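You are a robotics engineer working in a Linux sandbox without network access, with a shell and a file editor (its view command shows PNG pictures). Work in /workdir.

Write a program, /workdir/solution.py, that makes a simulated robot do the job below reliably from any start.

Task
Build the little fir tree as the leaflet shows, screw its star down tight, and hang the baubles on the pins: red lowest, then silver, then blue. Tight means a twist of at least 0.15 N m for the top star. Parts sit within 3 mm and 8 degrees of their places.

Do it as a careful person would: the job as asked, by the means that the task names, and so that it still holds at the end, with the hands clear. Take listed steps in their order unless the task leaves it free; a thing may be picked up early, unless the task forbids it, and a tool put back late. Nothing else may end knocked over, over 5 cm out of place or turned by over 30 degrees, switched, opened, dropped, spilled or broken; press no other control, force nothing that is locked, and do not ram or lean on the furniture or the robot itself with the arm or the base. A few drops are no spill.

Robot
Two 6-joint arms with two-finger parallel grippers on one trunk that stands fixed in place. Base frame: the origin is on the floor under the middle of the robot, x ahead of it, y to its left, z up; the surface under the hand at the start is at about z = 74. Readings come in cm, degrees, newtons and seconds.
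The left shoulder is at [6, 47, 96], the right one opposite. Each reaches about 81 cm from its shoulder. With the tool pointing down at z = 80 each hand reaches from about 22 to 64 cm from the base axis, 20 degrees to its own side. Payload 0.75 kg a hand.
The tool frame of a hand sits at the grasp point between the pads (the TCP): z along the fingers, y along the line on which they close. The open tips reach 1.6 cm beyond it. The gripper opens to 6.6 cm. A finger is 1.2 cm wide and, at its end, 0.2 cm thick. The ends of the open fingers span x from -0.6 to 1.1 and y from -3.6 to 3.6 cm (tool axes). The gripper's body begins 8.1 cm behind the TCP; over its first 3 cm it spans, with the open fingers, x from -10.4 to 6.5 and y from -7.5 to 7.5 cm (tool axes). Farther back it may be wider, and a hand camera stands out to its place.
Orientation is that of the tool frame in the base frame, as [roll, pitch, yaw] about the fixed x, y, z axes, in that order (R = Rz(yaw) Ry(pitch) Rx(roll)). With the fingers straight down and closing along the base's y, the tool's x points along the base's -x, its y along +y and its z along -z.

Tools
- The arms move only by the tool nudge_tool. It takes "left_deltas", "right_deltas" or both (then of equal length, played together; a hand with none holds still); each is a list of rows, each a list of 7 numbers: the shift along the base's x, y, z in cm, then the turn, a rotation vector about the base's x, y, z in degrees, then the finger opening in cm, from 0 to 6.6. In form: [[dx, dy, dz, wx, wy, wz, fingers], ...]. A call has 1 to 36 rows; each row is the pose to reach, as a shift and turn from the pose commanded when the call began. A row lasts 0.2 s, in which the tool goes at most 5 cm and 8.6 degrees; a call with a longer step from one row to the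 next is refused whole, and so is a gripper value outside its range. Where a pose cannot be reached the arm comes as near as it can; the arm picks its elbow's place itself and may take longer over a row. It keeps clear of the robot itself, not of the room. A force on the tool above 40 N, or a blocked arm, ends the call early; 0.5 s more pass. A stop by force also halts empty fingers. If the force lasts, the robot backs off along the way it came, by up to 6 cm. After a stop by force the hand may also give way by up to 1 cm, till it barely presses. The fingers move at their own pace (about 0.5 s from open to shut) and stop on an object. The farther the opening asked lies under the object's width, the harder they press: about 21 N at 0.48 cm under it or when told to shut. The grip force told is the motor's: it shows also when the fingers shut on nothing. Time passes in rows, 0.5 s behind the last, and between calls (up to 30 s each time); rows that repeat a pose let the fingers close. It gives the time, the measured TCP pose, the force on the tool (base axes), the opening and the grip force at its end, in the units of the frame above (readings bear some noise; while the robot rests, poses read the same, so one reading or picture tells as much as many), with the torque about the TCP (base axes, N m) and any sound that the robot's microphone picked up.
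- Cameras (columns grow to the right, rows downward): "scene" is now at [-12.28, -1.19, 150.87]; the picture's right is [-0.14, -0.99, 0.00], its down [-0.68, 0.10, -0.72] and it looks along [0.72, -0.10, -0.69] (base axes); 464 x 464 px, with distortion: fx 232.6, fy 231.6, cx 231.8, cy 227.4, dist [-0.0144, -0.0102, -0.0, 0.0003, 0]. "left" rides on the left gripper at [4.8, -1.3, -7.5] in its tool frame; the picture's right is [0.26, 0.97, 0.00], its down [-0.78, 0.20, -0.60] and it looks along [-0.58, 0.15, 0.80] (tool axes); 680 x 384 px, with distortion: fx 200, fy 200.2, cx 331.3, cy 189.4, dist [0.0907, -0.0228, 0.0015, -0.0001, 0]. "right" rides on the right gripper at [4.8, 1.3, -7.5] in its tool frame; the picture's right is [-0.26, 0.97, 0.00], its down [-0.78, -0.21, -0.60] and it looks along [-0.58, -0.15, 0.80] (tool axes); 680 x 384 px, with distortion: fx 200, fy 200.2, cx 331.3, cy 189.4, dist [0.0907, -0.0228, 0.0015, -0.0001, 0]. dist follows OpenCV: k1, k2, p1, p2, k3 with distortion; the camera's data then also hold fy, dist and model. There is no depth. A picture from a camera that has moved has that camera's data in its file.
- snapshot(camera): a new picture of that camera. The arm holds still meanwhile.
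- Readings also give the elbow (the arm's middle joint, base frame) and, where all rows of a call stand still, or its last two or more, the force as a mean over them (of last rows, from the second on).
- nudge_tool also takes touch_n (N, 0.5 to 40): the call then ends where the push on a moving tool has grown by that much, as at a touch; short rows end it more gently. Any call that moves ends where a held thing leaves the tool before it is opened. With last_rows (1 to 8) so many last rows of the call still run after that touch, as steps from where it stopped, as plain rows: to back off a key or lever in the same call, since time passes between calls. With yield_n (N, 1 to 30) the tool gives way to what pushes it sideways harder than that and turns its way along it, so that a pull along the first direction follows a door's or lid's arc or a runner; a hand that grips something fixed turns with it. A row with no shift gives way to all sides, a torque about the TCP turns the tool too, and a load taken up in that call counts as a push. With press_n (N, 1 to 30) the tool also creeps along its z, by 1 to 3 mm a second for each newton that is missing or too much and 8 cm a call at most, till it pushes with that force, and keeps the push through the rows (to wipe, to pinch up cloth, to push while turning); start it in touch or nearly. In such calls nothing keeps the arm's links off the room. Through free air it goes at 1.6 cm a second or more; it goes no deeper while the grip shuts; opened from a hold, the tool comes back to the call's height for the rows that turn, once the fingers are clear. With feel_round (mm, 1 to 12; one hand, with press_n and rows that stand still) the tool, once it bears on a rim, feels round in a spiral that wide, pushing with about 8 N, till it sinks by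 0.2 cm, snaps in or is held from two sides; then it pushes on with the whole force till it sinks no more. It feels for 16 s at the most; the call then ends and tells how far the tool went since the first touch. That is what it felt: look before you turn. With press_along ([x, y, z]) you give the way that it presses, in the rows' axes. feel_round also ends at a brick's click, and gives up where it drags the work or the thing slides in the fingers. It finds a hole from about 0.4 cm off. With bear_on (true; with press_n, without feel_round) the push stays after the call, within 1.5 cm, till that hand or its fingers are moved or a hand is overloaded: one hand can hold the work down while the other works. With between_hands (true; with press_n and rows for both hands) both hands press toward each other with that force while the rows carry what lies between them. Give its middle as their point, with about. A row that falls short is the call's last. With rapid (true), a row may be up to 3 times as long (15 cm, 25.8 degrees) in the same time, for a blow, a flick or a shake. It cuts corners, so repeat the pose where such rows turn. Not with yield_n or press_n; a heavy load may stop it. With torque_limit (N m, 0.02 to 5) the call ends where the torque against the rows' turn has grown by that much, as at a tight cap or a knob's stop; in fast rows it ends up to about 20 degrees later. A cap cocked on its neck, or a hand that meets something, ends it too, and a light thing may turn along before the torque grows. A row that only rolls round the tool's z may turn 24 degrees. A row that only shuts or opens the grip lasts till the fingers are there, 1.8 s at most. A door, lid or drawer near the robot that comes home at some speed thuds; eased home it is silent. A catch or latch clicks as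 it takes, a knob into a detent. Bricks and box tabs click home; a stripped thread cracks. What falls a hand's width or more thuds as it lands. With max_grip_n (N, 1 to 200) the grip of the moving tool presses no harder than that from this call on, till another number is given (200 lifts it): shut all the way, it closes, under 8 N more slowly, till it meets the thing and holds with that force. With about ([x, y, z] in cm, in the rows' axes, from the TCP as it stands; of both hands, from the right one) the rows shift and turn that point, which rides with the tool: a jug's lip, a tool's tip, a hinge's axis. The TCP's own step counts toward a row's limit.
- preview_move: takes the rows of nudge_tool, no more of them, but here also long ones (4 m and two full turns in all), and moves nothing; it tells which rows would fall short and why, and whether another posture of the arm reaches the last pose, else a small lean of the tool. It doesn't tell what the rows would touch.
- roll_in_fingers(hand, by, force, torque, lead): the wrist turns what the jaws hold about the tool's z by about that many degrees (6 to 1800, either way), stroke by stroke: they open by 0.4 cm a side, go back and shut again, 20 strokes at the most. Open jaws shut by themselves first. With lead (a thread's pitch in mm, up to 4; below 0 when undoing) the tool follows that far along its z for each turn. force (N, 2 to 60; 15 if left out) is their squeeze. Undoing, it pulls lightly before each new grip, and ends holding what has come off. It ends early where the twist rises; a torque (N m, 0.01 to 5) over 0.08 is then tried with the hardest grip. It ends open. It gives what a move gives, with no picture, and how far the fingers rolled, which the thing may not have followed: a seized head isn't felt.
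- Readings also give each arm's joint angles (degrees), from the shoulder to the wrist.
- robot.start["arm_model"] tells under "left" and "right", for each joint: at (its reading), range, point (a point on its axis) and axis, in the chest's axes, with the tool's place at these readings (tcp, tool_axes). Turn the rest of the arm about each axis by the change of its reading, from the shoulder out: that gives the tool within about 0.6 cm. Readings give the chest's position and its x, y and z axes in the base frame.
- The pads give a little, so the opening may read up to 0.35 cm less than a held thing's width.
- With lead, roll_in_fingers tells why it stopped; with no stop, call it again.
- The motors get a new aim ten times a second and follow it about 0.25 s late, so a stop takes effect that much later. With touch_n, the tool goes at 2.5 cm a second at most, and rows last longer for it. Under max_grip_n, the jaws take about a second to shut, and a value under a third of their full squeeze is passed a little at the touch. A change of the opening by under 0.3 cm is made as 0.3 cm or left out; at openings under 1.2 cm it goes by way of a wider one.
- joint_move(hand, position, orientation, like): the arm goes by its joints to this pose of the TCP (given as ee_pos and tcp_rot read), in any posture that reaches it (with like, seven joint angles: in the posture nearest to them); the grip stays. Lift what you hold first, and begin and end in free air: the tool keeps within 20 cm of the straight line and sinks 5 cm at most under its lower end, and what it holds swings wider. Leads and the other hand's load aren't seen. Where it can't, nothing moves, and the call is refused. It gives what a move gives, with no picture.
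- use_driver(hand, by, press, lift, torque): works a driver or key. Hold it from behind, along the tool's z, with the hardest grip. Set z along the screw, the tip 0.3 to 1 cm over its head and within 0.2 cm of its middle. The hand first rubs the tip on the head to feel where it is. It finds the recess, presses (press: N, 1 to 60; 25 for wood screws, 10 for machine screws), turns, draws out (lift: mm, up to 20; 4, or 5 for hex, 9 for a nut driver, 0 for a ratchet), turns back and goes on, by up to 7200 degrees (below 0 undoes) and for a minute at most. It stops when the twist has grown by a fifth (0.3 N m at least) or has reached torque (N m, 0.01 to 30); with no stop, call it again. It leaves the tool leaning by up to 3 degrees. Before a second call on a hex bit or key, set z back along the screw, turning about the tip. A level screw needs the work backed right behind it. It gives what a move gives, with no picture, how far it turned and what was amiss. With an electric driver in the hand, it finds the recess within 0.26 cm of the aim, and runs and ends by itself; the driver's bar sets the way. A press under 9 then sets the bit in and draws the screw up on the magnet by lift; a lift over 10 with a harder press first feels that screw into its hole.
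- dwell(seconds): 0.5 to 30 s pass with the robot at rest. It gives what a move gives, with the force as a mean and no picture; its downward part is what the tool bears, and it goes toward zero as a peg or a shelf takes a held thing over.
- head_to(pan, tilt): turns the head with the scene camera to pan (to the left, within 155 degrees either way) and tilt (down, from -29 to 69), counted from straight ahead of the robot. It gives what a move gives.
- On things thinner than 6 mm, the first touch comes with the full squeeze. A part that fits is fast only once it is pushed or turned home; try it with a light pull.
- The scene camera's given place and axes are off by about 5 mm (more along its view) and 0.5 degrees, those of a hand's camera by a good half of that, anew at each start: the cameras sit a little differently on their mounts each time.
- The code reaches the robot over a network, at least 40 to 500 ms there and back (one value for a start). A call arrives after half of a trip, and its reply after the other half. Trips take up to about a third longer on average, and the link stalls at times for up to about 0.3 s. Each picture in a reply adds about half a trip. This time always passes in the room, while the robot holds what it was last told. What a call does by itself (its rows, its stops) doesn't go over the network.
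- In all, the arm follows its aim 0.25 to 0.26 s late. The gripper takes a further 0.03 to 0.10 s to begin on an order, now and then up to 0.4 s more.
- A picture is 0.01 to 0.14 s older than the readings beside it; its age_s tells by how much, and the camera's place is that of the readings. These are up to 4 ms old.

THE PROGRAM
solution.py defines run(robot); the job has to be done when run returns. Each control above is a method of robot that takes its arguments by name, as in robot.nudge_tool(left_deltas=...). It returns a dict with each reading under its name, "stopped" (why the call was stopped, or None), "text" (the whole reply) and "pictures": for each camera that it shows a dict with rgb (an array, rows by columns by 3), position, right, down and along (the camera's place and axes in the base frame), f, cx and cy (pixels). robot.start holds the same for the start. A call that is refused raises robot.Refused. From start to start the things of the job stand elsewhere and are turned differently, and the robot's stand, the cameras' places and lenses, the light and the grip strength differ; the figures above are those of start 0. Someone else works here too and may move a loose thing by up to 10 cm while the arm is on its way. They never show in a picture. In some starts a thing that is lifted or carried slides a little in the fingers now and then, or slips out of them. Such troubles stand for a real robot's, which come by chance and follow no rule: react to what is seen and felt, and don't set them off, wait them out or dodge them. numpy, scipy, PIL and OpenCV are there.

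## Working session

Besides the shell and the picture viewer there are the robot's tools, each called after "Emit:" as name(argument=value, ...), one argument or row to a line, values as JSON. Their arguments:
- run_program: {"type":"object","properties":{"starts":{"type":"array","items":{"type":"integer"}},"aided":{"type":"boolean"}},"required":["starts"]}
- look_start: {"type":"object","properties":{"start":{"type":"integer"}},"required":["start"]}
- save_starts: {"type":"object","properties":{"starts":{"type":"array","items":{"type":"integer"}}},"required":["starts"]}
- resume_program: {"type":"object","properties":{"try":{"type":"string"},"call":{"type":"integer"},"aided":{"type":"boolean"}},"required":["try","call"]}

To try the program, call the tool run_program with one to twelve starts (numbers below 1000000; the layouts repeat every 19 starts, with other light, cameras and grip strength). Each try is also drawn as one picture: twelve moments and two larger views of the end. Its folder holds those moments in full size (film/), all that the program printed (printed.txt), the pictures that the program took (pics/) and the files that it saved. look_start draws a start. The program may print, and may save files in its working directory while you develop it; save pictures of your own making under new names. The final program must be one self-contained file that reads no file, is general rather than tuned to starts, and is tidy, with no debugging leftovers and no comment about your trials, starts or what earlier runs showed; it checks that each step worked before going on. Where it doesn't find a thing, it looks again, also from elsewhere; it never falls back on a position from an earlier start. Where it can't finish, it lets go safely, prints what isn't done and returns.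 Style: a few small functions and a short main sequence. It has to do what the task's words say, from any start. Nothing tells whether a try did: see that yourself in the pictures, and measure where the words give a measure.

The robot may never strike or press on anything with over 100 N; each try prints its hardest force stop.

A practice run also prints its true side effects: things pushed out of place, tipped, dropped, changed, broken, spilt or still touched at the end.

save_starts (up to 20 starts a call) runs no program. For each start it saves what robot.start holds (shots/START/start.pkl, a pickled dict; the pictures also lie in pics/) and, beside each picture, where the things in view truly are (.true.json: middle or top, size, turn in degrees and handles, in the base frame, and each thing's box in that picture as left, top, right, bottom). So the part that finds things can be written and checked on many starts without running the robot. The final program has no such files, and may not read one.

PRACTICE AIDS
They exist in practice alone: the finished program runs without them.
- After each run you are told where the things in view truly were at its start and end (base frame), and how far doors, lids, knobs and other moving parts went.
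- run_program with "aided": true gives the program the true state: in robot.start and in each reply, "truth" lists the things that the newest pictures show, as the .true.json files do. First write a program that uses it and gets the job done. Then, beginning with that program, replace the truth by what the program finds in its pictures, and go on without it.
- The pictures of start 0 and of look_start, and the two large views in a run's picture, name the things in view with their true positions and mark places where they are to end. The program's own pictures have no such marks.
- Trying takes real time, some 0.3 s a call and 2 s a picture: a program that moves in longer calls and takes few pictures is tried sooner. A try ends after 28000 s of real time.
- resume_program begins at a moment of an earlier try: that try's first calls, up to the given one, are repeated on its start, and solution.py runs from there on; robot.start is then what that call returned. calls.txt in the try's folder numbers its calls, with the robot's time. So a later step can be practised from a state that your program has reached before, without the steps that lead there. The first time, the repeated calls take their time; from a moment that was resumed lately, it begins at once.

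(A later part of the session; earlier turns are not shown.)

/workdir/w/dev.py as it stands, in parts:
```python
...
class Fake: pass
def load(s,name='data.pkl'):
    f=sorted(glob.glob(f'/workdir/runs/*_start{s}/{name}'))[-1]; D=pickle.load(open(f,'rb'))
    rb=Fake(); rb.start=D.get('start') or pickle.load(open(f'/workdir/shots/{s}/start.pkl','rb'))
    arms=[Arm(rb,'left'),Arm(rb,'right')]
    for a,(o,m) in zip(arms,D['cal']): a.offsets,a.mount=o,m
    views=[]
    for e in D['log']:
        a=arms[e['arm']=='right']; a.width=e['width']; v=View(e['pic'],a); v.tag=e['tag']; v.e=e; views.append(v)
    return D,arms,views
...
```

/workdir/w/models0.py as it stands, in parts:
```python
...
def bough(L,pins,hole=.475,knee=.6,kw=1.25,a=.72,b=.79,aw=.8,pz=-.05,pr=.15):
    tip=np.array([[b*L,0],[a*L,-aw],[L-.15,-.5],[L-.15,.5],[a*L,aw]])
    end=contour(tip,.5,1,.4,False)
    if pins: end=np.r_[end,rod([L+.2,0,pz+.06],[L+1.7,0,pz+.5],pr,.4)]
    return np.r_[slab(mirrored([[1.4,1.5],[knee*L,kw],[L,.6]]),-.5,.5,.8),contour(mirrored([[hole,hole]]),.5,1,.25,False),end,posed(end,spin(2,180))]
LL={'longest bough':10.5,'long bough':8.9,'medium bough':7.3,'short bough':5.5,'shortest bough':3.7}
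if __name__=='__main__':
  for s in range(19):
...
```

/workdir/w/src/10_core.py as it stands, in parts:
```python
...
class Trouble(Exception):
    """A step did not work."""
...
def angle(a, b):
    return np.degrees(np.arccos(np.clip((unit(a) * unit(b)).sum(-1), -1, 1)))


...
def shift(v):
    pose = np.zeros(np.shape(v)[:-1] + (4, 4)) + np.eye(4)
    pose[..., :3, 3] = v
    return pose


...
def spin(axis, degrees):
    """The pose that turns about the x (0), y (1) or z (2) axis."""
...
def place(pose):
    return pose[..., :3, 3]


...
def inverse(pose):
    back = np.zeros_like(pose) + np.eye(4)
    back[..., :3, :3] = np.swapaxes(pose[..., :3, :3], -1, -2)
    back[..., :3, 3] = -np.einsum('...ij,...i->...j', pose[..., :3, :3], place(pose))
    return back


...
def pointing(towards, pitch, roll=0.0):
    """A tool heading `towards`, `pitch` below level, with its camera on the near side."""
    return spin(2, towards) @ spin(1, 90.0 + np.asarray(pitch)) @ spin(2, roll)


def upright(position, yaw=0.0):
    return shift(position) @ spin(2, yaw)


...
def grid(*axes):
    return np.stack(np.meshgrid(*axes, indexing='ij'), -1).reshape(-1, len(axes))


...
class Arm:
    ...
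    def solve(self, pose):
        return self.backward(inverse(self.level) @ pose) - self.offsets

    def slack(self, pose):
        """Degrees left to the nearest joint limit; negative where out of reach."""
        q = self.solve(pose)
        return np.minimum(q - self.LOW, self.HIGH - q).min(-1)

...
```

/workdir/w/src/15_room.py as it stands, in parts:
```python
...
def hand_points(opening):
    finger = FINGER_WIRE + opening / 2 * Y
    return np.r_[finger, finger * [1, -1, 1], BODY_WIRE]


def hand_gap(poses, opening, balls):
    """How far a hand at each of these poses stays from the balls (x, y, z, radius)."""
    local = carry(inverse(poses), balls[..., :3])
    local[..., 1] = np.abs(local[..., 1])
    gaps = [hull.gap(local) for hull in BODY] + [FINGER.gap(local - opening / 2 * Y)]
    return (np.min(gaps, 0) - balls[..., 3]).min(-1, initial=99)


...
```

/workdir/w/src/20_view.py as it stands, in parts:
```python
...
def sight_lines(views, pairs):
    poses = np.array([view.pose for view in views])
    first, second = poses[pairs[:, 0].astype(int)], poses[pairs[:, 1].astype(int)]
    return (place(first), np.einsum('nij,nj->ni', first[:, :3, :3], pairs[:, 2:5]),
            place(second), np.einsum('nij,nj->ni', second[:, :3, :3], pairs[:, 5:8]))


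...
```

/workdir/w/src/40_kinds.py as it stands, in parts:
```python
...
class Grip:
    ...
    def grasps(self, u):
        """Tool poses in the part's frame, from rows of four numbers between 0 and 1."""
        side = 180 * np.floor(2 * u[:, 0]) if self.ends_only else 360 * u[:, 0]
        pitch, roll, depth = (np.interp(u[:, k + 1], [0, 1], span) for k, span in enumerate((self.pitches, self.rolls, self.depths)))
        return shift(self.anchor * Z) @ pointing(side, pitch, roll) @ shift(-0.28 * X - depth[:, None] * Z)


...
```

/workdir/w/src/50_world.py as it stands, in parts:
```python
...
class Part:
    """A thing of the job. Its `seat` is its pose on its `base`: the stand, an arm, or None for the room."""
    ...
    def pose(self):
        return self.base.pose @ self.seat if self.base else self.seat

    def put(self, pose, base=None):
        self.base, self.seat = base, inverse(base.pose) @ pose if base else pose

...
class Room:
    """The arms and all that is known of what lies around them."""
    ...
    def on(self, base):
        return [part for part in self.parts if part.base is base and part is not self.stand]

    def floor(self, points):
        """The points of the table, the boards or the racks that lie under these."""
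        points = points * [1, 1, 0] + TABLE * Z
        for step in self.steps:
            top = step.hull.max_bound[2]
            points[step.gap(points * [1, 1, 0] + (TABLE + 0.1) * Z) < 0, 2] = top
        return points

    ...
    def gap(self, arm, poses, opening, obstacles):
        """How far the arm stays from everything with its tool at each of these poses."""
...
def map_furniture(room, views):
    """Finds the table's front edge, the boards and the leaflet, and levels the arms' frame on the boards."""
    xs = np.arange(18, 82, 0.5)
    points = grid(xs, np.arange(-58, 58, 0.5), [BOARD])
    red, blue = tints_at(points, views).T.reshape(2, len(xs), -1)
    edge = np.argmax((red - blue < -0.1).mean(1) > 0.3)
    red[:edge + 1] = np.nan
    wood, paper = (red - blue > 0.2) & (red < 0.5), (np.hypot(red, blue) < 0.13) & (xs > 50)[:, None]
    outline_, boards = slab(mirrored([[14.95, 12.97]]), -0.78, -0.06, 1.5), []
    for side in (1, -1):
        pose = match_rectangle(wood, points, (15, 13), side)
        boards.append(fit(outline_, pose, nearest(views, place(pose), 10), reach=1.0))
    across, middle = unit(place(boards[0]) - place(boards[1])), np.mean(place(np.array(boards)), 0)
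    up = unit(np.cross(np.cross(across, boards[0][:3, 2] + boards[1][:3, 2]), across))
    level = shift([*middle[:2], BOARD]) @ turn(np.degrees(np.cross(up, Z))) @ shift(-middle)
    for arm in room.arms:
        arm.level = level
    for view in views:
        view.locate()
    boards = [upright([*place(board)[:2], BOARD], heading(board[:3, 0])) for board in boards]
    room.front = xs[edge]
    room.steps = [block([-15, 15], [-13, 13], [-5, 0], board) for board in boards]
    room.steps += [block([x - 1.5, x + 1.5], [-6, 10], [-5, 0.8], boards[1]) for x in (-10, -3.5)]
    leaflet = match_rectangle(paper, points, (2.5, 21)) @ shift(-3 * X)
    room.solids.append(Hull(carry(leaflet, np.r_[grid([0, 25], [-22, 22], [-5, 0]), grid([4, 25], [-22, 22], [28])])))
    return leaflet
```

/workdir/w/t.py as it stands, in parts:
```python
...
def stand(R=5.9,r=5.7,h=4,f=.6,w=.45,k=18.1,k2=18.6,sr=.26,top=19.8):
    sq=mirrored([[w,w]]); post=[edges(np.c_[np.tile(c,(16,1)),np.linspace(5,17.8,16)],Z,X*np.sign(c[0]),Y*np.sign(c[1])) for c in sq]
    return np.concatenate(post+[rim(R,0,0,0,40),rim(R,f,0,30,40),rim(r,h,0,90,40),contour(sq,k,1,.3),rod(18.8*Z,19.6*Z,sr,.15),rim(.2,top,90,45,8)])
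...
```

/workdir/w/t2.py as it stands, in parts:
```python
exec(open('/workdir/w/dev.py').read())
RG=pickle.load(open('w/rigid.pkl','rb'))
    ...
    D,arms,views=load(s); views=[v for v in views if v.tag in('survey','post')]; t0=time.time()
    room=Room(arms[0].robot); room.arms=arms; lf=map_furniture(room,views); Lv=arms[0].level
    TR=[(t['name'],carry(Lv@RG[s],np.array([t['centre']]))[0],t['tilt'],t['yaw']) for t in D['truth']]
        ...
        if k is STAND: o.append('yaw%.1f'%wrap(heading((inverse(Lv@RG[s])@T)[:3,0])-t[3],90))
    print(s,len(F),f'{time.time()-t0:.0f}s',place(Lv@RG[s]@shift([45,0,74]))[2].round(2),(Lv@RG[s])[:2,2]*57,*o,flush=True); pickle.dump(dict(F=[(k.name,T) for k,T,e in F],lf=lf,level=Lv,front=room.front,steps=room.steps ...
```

View /workdir/w/a.png

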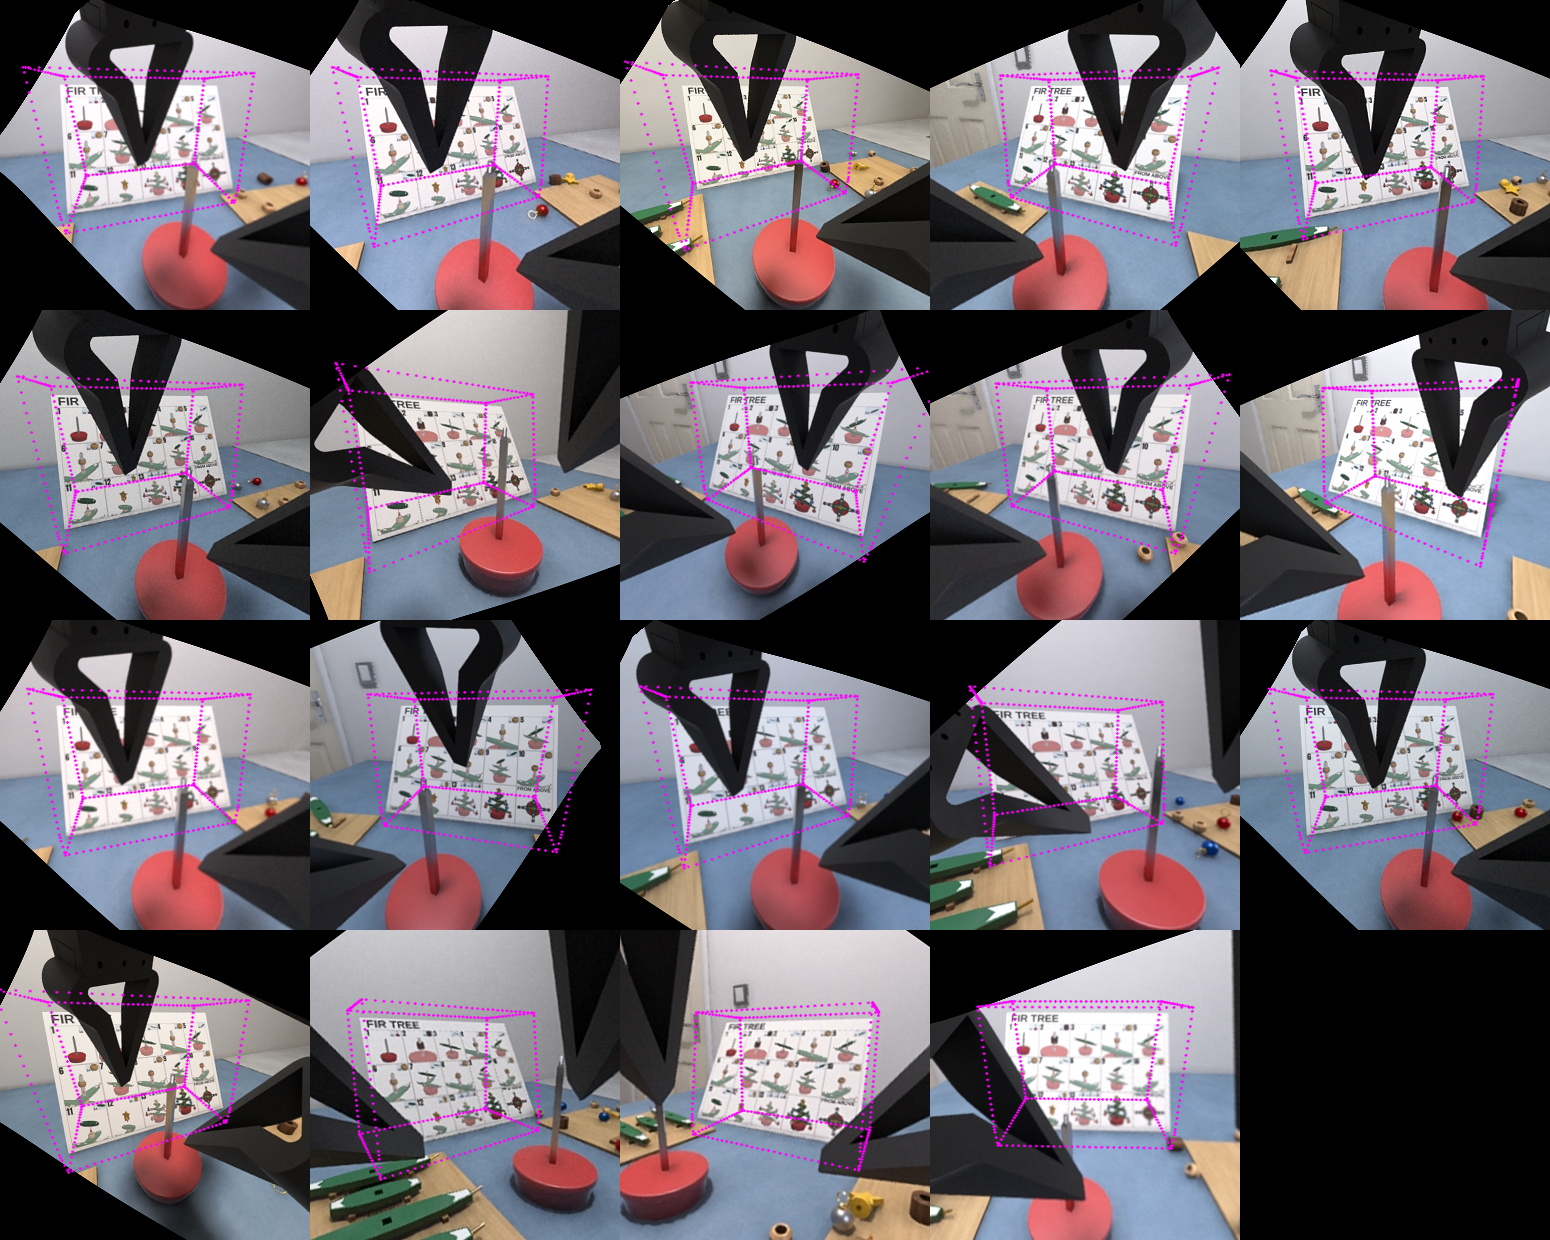

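```bash
cd /workdir
python - <<'E'
p='/workdir/w/src/50_world.py'; s=open(p).read()
s=s.replace('''    edge = np.argmax((red - blue < -0.1).mean(1) > 0.3)
    red[:edge + 1] = np.nan
    wood, paper = (red - blue > 0.2) & (red < 0.5), (np.hypot(red, blue) < 0.13) & (xs > 50)[:, None]
''','''    warmth = red - blue - np.nanpercentile((red - blue)[(xs > 30) & (xs < 58)], 20)
    edge = np.argmax((warmth < 0.25).mean(1) > 0.3)
    warmth[:edge + 1] = np.nan
    wood, paper = (warmth > 0.55) & (red < 0.5), (warmth > 0.2) & (warmth < 0.55)
''').replace("(2.5, 21)","(2.6, 21)").replace("grid([4, 25]","grid([7, 25]").replace("    return leaflet\n","")
open(p,'w').write(s)
p='/workdir/w/t2.py'; s=open(p).read()
s=s.replace("lf=map_furniture(room,views);","map_furniture(room,views); lf=room.solids[-1].hull.min_bound;").replace(",(Lv@RG[s])[:2,2]*57",",lf[:2],room.front")
open(p,'w').write(s)
E
export OMP_NUM_THREADS=1 OPENBLAS_NUM_THREADS=1; (python w/t2.py 0 1 2 3 4 5 6 7 8 9 > w/o1.txt &  python w/t2.py 10 11 12 13 14 15 16 17 18 > w/o2.txt; wait); cat w/o1.txt w/o2.txt | sed 's/ lon[0-9]*//g; s/ sho[0-9]*//g; s/ med[0-9]*//'
cat > w/src/60_plans.py <<'E'


# ---------------------------------------------------------------- planning
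# A way of doing something is made from a row of numbers between 0 and 1, and the search
# keeps the row whose poses leave most room. Poses come as [step along the way, row, 4, 4].

TIGHT, WIDE, HOVER = 0.4, 2.0, 6.0


@dataclass
class Stage:
    """Straight moves of one arm through these tool poses, each of which should keep its margin."""
    arm: Arm
    poses: np.ndarray
    opening: float
    obstacles: np.ndarray
    margins: tuple


def ease(room, stages, cost, bound):
    """For each row the least share of any margin that it keeps. Only the most promising are tried in full."""
    score = np.minimum(bound, 1.5) + np.zeros(len(cost))
    for stage in stages:
        leaps = np.abs(np.diff(stage.arm.solve(stage.poses), axis=0)).max((0, 2), initial=0)
        lowest = (stage.poses[..., 2, :3] @ hand_points(stage.opening).T).min(-1) + stage.poses[..., 2, 3]
        score = np.min([score, stage.arm.slack(stage.poses).min(0) / 6, (90 - leaps) / 10, (lowest.min(0) - TABLE) / TIGHT], 0)
    tried = np.argsort(cost - score)[:250]
    result = score - 100
    for stage in stages:
        for poses, margin in zip(stage.poses, stage.margins):
            score[tried] = np.minimum(score[tried], room.gap(stage.arm, poses[tried], stage.opening, stage.obstacles) / margin)
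    result[tried] = score[tried]
    return result


def choose(room, design, size, what, count=4000):
    """The best of the ways that `design` makes: it turns rows into (stages, cost, bound on ease, results)."""
    for _ in range(3):
        u = RANDOM.random((count, size))
        for scatter in (0.06, 0.04, 0.02, 0.01, 0):
            stages, cost, bound, results = design(u)
            eases = ease(room, stages, cost, bound)
            order = np.argsort(cost - np.minimum(3 * eases - 1.4, np.minimum(eases, 0.75 + 0.25 * eases)))[:10]
            u = np.clip(np.r_[u[order], np.tile(u[order], (8, 1)) + RANDOM.normal(size=(80, size)) * scatter], 0, 0.9999)
        if eases[order[0]] > 0.45:
            return [result[..., order[0], :, :] for result in results] + [eases[order[0]], cost[order[0]]]
    raise Trouble(f'no room to {what}')


def backed(poses, *distances):
    return np.array([poses @ shift(-distance * Z) for distance in distances])


def raised(poses, *heights):
    return np.array([shift(np.multiply.outer(height, Z)) @ poses for height in heights])


def taking(room, arm, part, grip, grasps):
    """The stages, the cost and the bound on ease of picking the part up with these grasps."""
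    tool = part.pose @ grasps
    stages = [Stage(arm, backed(tool, HOVER, 1.5, 0), grip.opening, room.obstacles(arm), (1.2, TIGHT, TIGHT)),
              Stage(arm, raised(tool, 0, 5), grip.width, room.obstacles(arm, [part]), (TIGHT, 1.2))]
    depth = (inverse(grasps) @ [0, 0, grip.anchor, 1])[:, 2]
    cost = 0.5 * depth + 0.6 * np.abs(tool[:, 2, 1])
    return stages, cost, (hand_gap(grasps, grip.width, part.kind.balls) + 0.5) / TIGHT


def leaving(room, arm, part, grasps, way, opening):
    """The stages of bringing the part along the way, letting go and backing off."""
    tool, obstacles = way @ grasps, room.obstacles(arm, [part])
    return [Stage(arm, tool, opening, obstacles, (1.2,) + (TIGHT,) * (len(way) - 1)),
            Stage(arm, backed(tool[-1], 2.5, 7), opening, obstacles, (TIGHT, 1.5))]


class OnPost:
    """The seat of the stack's part number `level`."""
    size = 3

    def __init__(self, room, level):
        self.room, self.kind = room, STACK[level]
        height = POT + 2 * sum(kind.rise for kind in STACK[:level]) + self.kind.rise
        self.seat = upright(height * Z, 90 * (level // 2 % 2))
        self.entry = STUD + self.kind.rise - height

    def ways(self, u):
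        """Poses of the part from the hover to the release, and their cost."""
        if self.kind in BOUGHS:
            turned = spin(2, 180 * np.floor(2 * u[:, 0]))
        else:
            turned = spin(2, 360 * u[:, 0]) @ spin(0, 180 * np.floor(2 * u[:, 1]))
        drop = np.minimum(0.1 + 3 * u[:, 2], self.entry - 2.4).clip(0.1)
        return raised(self.room.stand.pose @ self.seat @ turned, self.entry + 1.5, (self.entry + drop) / 2, drop), 0.25 * drop


class OnPin:
    """The pin at one end (0 or 180 degrees) of a bough."""
    size = 4
    SLOPE = 20

    def __init__(self, bough, end):
        self.bough, self.end = bough, end

    @property
    def root(self):
        """The pose at the pin's root, with x along the pin."""
        return self.bough.pose @ spin(2, self.end) @ shift([self.bough.kind.reach + 0.1, 0, -0.07]) @ spin(1, -self.SLOPE)

    def ways(self, u):
        swing, twist, tip = (2 * u[:, :3] - 1).T * [[65], [40], [22]]
        hanging = spin(0, swing) @ spin(1, tip) @ spin(2, twist + 180 * np.floor(2 * u[:, 3])) @ shift(-RING * Z)
        way = np.array([self.root @ shift([along, 0, down]) @ hanging for along, down in ((4, 0), (2.2, 0), (0.75, 0), (0.7, -0.25))])
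        return way, (swing / 70) ** 2 + (twist / 45) ** 2 + 0.3 * ((tip - 10) / 30) ** 2


def plan_move(room, arm, part, target):
    """A grasp that both picks the part up and brings it to its target."""
    grip = part.kind.grip

    def design(u):
        grasps, (way, price) = grip.grasps(u), target.ways(u[:, 4:])
        stages, cost, bound = taking(room, arm, part, grip, grasps)
        return stages + leaving(room, arm, part, grasps, way, grip.opening), cost + price, bound, [grasps, way]
    return choose(room, design, 4 + target.size, f'move the {part.kind.name}', count=12000)
E
cat > w/k1.py <<'E'
exec(open('/workdir/w/dev.py').read())
KINDS={k.name:k for k in [STAND,STAR,BEAD,SLEEVE]+BOUGHS+BAUBLES}
def mkroom(s):
    rb=Fake(); rb.start=pickle.load(open(f'/workdir/shots/{s}/start.pkl','rb')); G=pickle.load(open(f'w/found{s}.pkl','rb'))
    room=Room(rb); room.front,room.steps,room.solids=G['front'],G['steps'],G['solids']
    room.parts=[Part(KINDS[n],T) for n,T in G['F']]
    if room.parts[0].kind is not STAND: room.parts.insert(0,Part(STAND,shift([41,8,74])))
    room.stand=room.parts[0]
    for a in room.arms: a.joints=a.goal=a.solve(shift([26,36*a.sign,108])@pointing(-20*a.sign,85))
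    return room
if __name__=='__main__':
  for s in map(int,sys.argv[1:]):
    room=mkroom(s); L,R=room.arms; room.stand.put(upright([37,2,74],-11)); o=[]; t0=time.time()
    for lv,kind in enumerate(STACK):
        part=[p for p in room.on(None) if p.kind is kind][0]; a=L if kind in BOUGHS else R; tg=OnPost(room,lv)
        try:
            g,way,e,c=plan_move(room,a,part,tg); T=part.pose@g; U=way[-1]@g
            o.append(f'{kind.name[:3]} e{e:.1f} c{c:.1f} p{90-angle(T[:3,2],-Z):.0f}>{90-angle(U[:3,2],-Z):.0f}')
        except Trouble as x: o.append(f'{kind.name[:3]} FAIL{place(part.pose)}{angle(part.pose[:3,2],Z):.0f}')
        part.put(room.stand.pose@tg.seat,room.stand)
    for k,kind in enumerate(BAUBLES):
        b=[p for p in room.parts if p.kind is BOUGHS[k]][0]
        for end in (0,180):
            part=([p for p in room.on(None) if p.kind is kind]+[None])[0]; tg=OnPin(b,end)
            if not part: continue
            try:
                g,way,e,c=plan_move(room,R,part,tg); T=part.pose@g; U=way[-1]@g
                o.append(f'{kind.name[:3]} e{e:.1f} c{c:.1f} p{90-angle(T[:3,2],-Z):.0f}>{90-angle(U[:3,2],-Z):.0f}')
            except Trouble as x: o.append(f'{kind.name[:3]}{end} FAIL{place(part.pose)}{angle(part.pose[:3,2],Z):.0f}')
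            part.put(tg.root@spin(1,20)@shift([.2,0,-2.9]),room.stand)
    print(s,f'{time.time()-t0:.0f}s',' | '.join(o),flush=True)
E
(python w/k1.py 0 1 > w/o1.txt &  python w/k1.py 18 4 > w/o2.txt; wait); cat w/o1.txt w/o2.txt
```

```text
0 18 39s 74.01 [ 61.23 -32.25] 24.0 sta61 yaw-0.2 sta66 red58 blu62 bea72 bea72 bea67 sle56 bea64 red49 sil49 blu47 sil46
1 18 39s 74.02 [ 60.73 -23.09] 24.5 sta58 yaw-0.7 sta74 sil57 bea74 bea69 bea66 bea64 sle72 blu50[spacer be 5.9 0/2] blu50 red50 red50 sil45
2 18 49s 73.98 [ 61.5 -22.5] 24.5 sta63 yaw-0.5 sta68 red60 blu64 blu57 bea81 bea75 sle74 bea66 red54 bea54 sil54 sil46
3 18 38s 74.03 [60.5 -8. ] 24.0 sta60 yaw0.0 sta64 bea80 bea69 bea67 bea74 sle67 blu55 red54 red53 blu48[blue ring 5.5 0/2] sil47 sil46
4 18 48s 73.99 [ 65.23 -15.09] 28.5 sta62 yaw0.5 sta68 red59 red56 bea73 bea75 bea59 sle77 blu53 blu51 sil49 bea48 sil35
5 18 37s 74.04 [ 62.  -21.5] 24.5 sta61 yaw-1.2 sta62 red64 blu58 bea72 bea65 bea69 bea66 sle64 blu55 red51 sil50 sil38
6 18 38s 73.97 [ 63.  -23.5] 24.5 sta59 yaw-0.7 sta62 blu60 bea82 bea75 bea76 bea75 sle77 red51 red50 sil47 sil45 blu43[blue ring 9.7 0/113]
7 18 46s 74.01 [ 61.5 -20. ] 25.5 sta56 yaw-1.4 sta65 bea79 bea70 bea71 sle75 bea55 red54 blu52 blu51 sil48 red46 sil45
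8 18 40s 74.0 [ 62. -24.] 24.0 sta57 yaw0.8 sta66 bea79 bea75 bea70 bea66 sle75 red55 blu53 blu51[silver ri 5.5 0/1] red49 sil45 sil41
9 18 39s 74.04 [67.  -8.5] 29.5 sta56 yaw2.3 sta65 red58 bea73 bea70 bea68 bea69 sle76 red54 blu54 blu49 sil43 sil39
10 18 38s 74.03 [ 61.5 -18.5] 24.5 sta57 yaw-0.4 sta68 red57 red55 bea81 bea67 sle75 bea67 bea69 blu52 blu51[silver ri 4.7 0/1] sil43 sil41
11 18 56s 74.05 [ 61.5 -25. ] 25.0 sta53 yaw-2.4 sta64 blu61[blue ring 7.9 0/1] bea80 bea73 bea69 bea63 sle65 red55 blu54 red51 sil48 sil47
12 17 37s 74.02 [ 62.  -17.5] 25.0 sta58 yaw4.6 sta68 red55 red56 blu58 blu58[red ring  8.7 0/0] bea68 bea66 bea69 bea67 sle74 sil40
13 18 37s 73.97 [ 61.23 -12.09] 25.0 sta62 yaw2.4 sta65 red62 red61 blu62 bea71 bea73 bea68 bea69 sle61 sil51 sil47 blu43[spacer be 7.9 0/97]
14 18 37s 74.0 [ 62.  -19.5] 25.0 sta59 yaw0.1 sta69 red59 bea76 bea73 bea71 bea74 sle71 blu52[silver ri 7.9 108/1] blu50 sil49 red47 sil41
15 16 41s 73.99 [ 62.  -21.5] 24.5 sta59 yaw-0.1 sta66 red62 red58 bea74 bea73 bea71 bea68 sle73 blu48 sil47
16 18 38s 73.99 [ 63.  -22.5] 25.0 sta59 yaw-0.8 sta59 red59 bea78 bea73 bea68 sle64 bea66 blu54 blu52[spacer be 10.7 0/106] red46 sil44 sil38
17 17 40s 74.0 [63.73 -9.19] 29.0 sta63 red57 sil56 blu61 blu57[spacer be 9.0 180/1] bea76 bea75 bea80 bea77 sle71 sil53 red50[red ring  0.1 68/84]
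18 18 49s 73.99 [ 62. -17.] 24.5 sta60 yaw0.7 sta60 red55 bea68 sle73 bea54 bea54 blu53[silver ri 5.4 0/2] bea53 sil49 blu47 sil47 red35
0 13s sle e1.0 c0.5 p75>14 | lon e1.1 c0.5 p58>58 | bea e0.8 c0.7 p59>59 | lon FAIL[57.27 25.44 75.7 ]19 | bea e0.9 c0.9 p77>80 | med e1.0 c0.4 p90>90 | bea e0.9 c0.6 p79>79 | sho e1.1 c0.4 p90>90 | bea e1.0 c0.6 p81>80 | sho e1.1 c0.4 p90>89 | red e1.1 c0.8 p55>56 | red180 FAIL[ 46.22 -29.53  76.08]114 | sil0 FAIL[ 37.87 -23.52  76.15]0 | sil e1.3 c0.6 p58>57 | blu e1.1 c0.4 p56>52 | blu e1.0 c0.6 p54>47
1 12s sle e0.9 c0.8 p47>30 | lon e1.1 c0.5 p58>58 | bea e1.0 c0.7 p61>60 | lon e1.0 c0.5 p40>40 | bea e0.9 c0.6 p81>81 | med e1.0 c0.4 p90>90 | bea e1.0 c0.7 p71>72 | sho e1.1 c0.4 p90>90 | bea e1.2 c0.7 p81>80 | sho e1.1 c0.4 p90>90 | red e0.8 c0.4 p42>44 | red180 FAIL[ 52.41 -13.75  75.2 ]109 | sil0 FAIL[ 36.79 -18.13  76.18]1 | sil e1.0 c0.4 p43>46 | blu e1.1 c0.6 p74>48 | blu e1.3 c0.8 p75>69
18 12s sle e0.9 c0.7 p50>39 | lon e1.0 c0.5 p57>57 | bea e0.6 c0.7 p57>58 | lon FAIL[57.04 38.37 75.71]17 | bea e1.2 c0.5 p88>33 | med e1.0 c0.4 p90>90 | bea e1.1 c0.8 p64>25 | sho e1.1 c0.5 p89>90 | bea e1.2 c0.8 p84>6 | sho e1.1 c0.4 p90>90 | red e1.1 c0.6 p77>50 | red e0.7 c2.2 p55>12 | sil0 FAIL[ 36.23 -41.16  76.14]1 | sil e1.0 c0.7 p57>70 | blu e1.1 c0.5 p44>40 | blu e1.3 c0.6 p50>61
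4 11s sle e1.0 c0.9 p46>47 | lon e1.1 c0.5 p47>47 | bea e1.0 c0.7 p60>59 | lon FAIL[60.05 31.6  75.27]1 | bea e1.0 c0.7 p74>73 | med e1.0 c0.5 p90>85 | bea e0.8 c0.7 p75>21 | sho e1.1 c0.4 p89>90 | bea e1.2 c0.8 p62>32 | sho e1.1 c0.4 p90>90 | red e1.1 c1.8 p70>24 | red e0.9 c1.5 p65>61 | sil0 FAIL[ 62.77 -33.93  76.13]1 | sil e1.2 c0.6 p83>62 | blu e1.3 c0.6 p72>68 | blu e1.3 c0.5 p81>90
```

```bash
cd /workdir && cat > w/t3.py <<'E'
exec(open('/workdir/w/dev.py').read()); exec(open('/workdir/w/fitpar.py').read()); ims=[]
for s in (0,1,2,4,13,17):
    D,arms,views=load(s); views=[v for v in views if v.tag in('survey','post')]; G=pickle.load(open(f'w/found{s}.pkl','rb'))
    ea,a,eb,b=sight_lines(views,D['pairs']); n=np.cross(a,b); t=(np.cross(eb-ea,b)*n).sum(1)/(n*n).sum(1); P=(ea+t[:,None]*a)[angle(a,b)>12]
    P=P[(P[:,0]>58)&(P[:,0]<90)&(P[:,2]>76)&(P[:,2]<110)&(abs(P[:,1]-5)<35)]; w=np.ones(len(P),bool)
    for k in (5,3,2,1,.5,.3):
        c=np.linalg.lstsq(np.c_[np.ones(len(P)),P[:,1],P[:,2]-74][w],P[w,0],rcond=None)[0]; w=abs(np.c_[np.ones(len(P)),P[:,1],P[:,2]-74]@c-P[:,0])<k
    m=G['solids'][-1].hull; print(s,w.sum(),len(P),c,'lean %.1f yaw %.1f'%(np.degrees(np.arctan(c[2])),-np.degrees(np.arctan(c[1]))),np.percentile(P[w],[1,99],axis=0).ravel(),m.points[[0,2]].ravel())
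E
python w/t3.py
cat > w/k2.py <<'E'
exec(open('/workdir/w/k1.py').read().split("if __name__")[0])
for W in eval(sys.argv[1]):
  for yaw in range(-75,91,15):
    room=mkroom(1); L,R=room.arms; room.stand.put(upright([*W,74],yaw)); o=[]; room.parts=[room.stand]
    for lv,kind in enumerate(STACK): p=Part(kind,None); p.put(room.stand.pose@OnPost(room,lv).seat,room.stand); room.parts.append(p)
    for k,kind in enumerate(BAUBLES):
        b=[p for p in room.parts if p.kind is BOUGHS[k]][0]
        for end in (0,180):
            tg=OnPin(b,end); r=[]
            for T in (upright([50,-30,76.1],RANDOM.uniform(0,360)),upright([50,-30,76.1],RANDOM.uniform(0,360))@spin(1,110)):
                part=Part(kind,T); room.parts.append(part)
                try: g,way,e,c=plan_move(room,R,part,tg); r.append('%.1f'%(c+max(0,1-e)*2))
                except Trouble: r.append('---')
                room.parts.pop()
            o.append('/'.join(r)); part.put(tg.root@spin(1,20)@shift([.2,0,-2.9]),room.stand); room.parts.append(part)
    print(W,yaw,*o,flush=True)
E
export OMP_NUM_THREADS=1 OPENBLAS_NUM_THREADS=1; (python w/k2.py "[(36,1)]" > w/o1.txt &  python w/k2.py "[(38,6)]" > w/o2.txt; wait); cat w/o1.txt w/o2.txt
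```

```text
0 2358 2827 [62.8   0.04  0.57] lean 29.8 yaw -2.1 [ 63.46 -28.09  76.12  77.43  10.14  99.1 ] [ 61.23 -31.38  69.8   62.77  12.59  69.8 ]
1 1806 2113 [62.18 -0.05  0.59] lean 30.4 yaw 2.6 [ 62.97 -19.69  76.06  75.39  18.26  96.42] [ 62.27 -23.09  69.8   60.73  20.88  69.8 ]
2 1228 1570 [62.09  0.01  0.58] lean 29.9 yaw -0.5 [ 63.18 -19.21  76.08  76.52  19.74  98.89] [ 61.5 -22.5  69.8  61.5  21.5  69.8]
4 1264 1516 [66.93 -0.05  0.59] lean 30.3 yaw 2.9 [67.26 -9.87 76.09 80.22 26.85 98.76] [ 66.77 -15.09  69.8   65.23  28.88  69.8 ]
13 2034 2356 [62.75 -0.04  0.58] lean 30.1 yaw 2.2 [63.3  -7.02 76.16 76.51 30.53 99.41] [ 62.77 -12.09  69.8   61.23  31.88  69.8 ]
17 2142 2748 [69.34 -0.17  0.58] lean 30.0 yaw 9.4 [65.65 -6.03 76.08 81.41 32.25 99.95] [71.37 -9.19 69.8  63.73 34.14 69.8 ]
(36, 1) -75 0.6/0.8 1.7/--- 1.6/2.5 0.7/1.9 0.5/0.6 1.0/2.8
(36, 1) -60 0.5/0.6 0.9/--- ---/--- 0.5/1.2 0.6/0.4 0.6/1.8
(36, 1) -45 0.5/0.8 0.9/--- ---/--- 0.5/0.9 0.5/0.7 0.5/1.6
(36, 1) -30 0.5/1.0 0.7/--- ---/--- 0.5/1.0 0.6/1.2 0.6/1.7
(36, 1) -15 0.6/2.0 1.4/2.9 ---/--- 0.6/0.7 0.5/1.6 0.5/1.0
(36, 1) 0 1.3/2.0 1.6/2.3 2.6/--- 0.6/0.5 0.7/1.7 0.5/1.6
(36, 1) 15 2.2/--- 1.1/1.8 1.5/3.1 0.5/0.8 1.1/2.8 0.5/1.4
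(36, 1) 30 ---/--- 1.2/1.0 0.8/2.2 0.5/0.7 1.6/--- 0.5/0.8
(36, 1) 45 ---/--- 0.6/0.9 0.6/2.9 0.6/0.7 ---/--- 0.4/1.0
(36, 1) 60 ---/--- 0.5/0.9 0.5/1.6 0.5/1.2 ---/--- 0.6/0.9
(36, 1) 75 ---/--- 0.6/0.8 0.5/1.1 0.5/1.3 ---/--- 0.5/0.6
(36, 1) 90 ---/--- 0.5/0.7 0.6/1.0 0.9/2.3 1.6/--- 0.6/0.6
(38, 6) -75 0.6/0.8 ---/--- ---/--- 0.6/1.6 0.6/0.6 1.6/---
(38, 6) -60 0.5/0.7 1.8/--- ---/--- 0.5/1.6 0.5/0.6 0.8/2.6
(38, 6) -45 0.5/1.0 1.2/--- ---/--- 0.6/1.0 0.5/0.8 0.7/2.0
(38, 6) -30 0.6/1.3 1.2/2.5 ---/--- 0.6/0.7 0.7/1.1 0.5/1.0
(38, 6) -15 1.2/2.2 1.0/2.0 ---/--- 0.5/0.7 0.7/1.5 0.5/1.5
(38, 6) 0 2.0/2.8 0.9/2.4 ---/--- 0.5/0.8 1.0/1.7 0.5/0.8
(38, 6) 15 ---/--- 0.7/1.9 ---/--- 0.4/0.6 1.8/--- 0.5/1.0
(38, 6) 30 ---/--- 0.4/1.4 1.1/2.4 0.6/0.8 ---/--- 0.5/0.8
(38, 6) 45 ---/--- 0.5/1.1 1.1/1.8 0.5/1.0 ---/--- 0.5/0.6
(38, 6) 60 ---/--- 0.5/0.9 0.6/2.9 0.6/1.2 ---/--- 0.5/0.6
(38, 6) 75 ---/--- 0.5/0.6 0.6/1.3 0.8/2.5 ---/--- 0.4/0.7
(38, 6) 90 ---/--- 0.5/0.7 0.6/2.4 0.8/2.7 ---/--- 0.5/0.6
```

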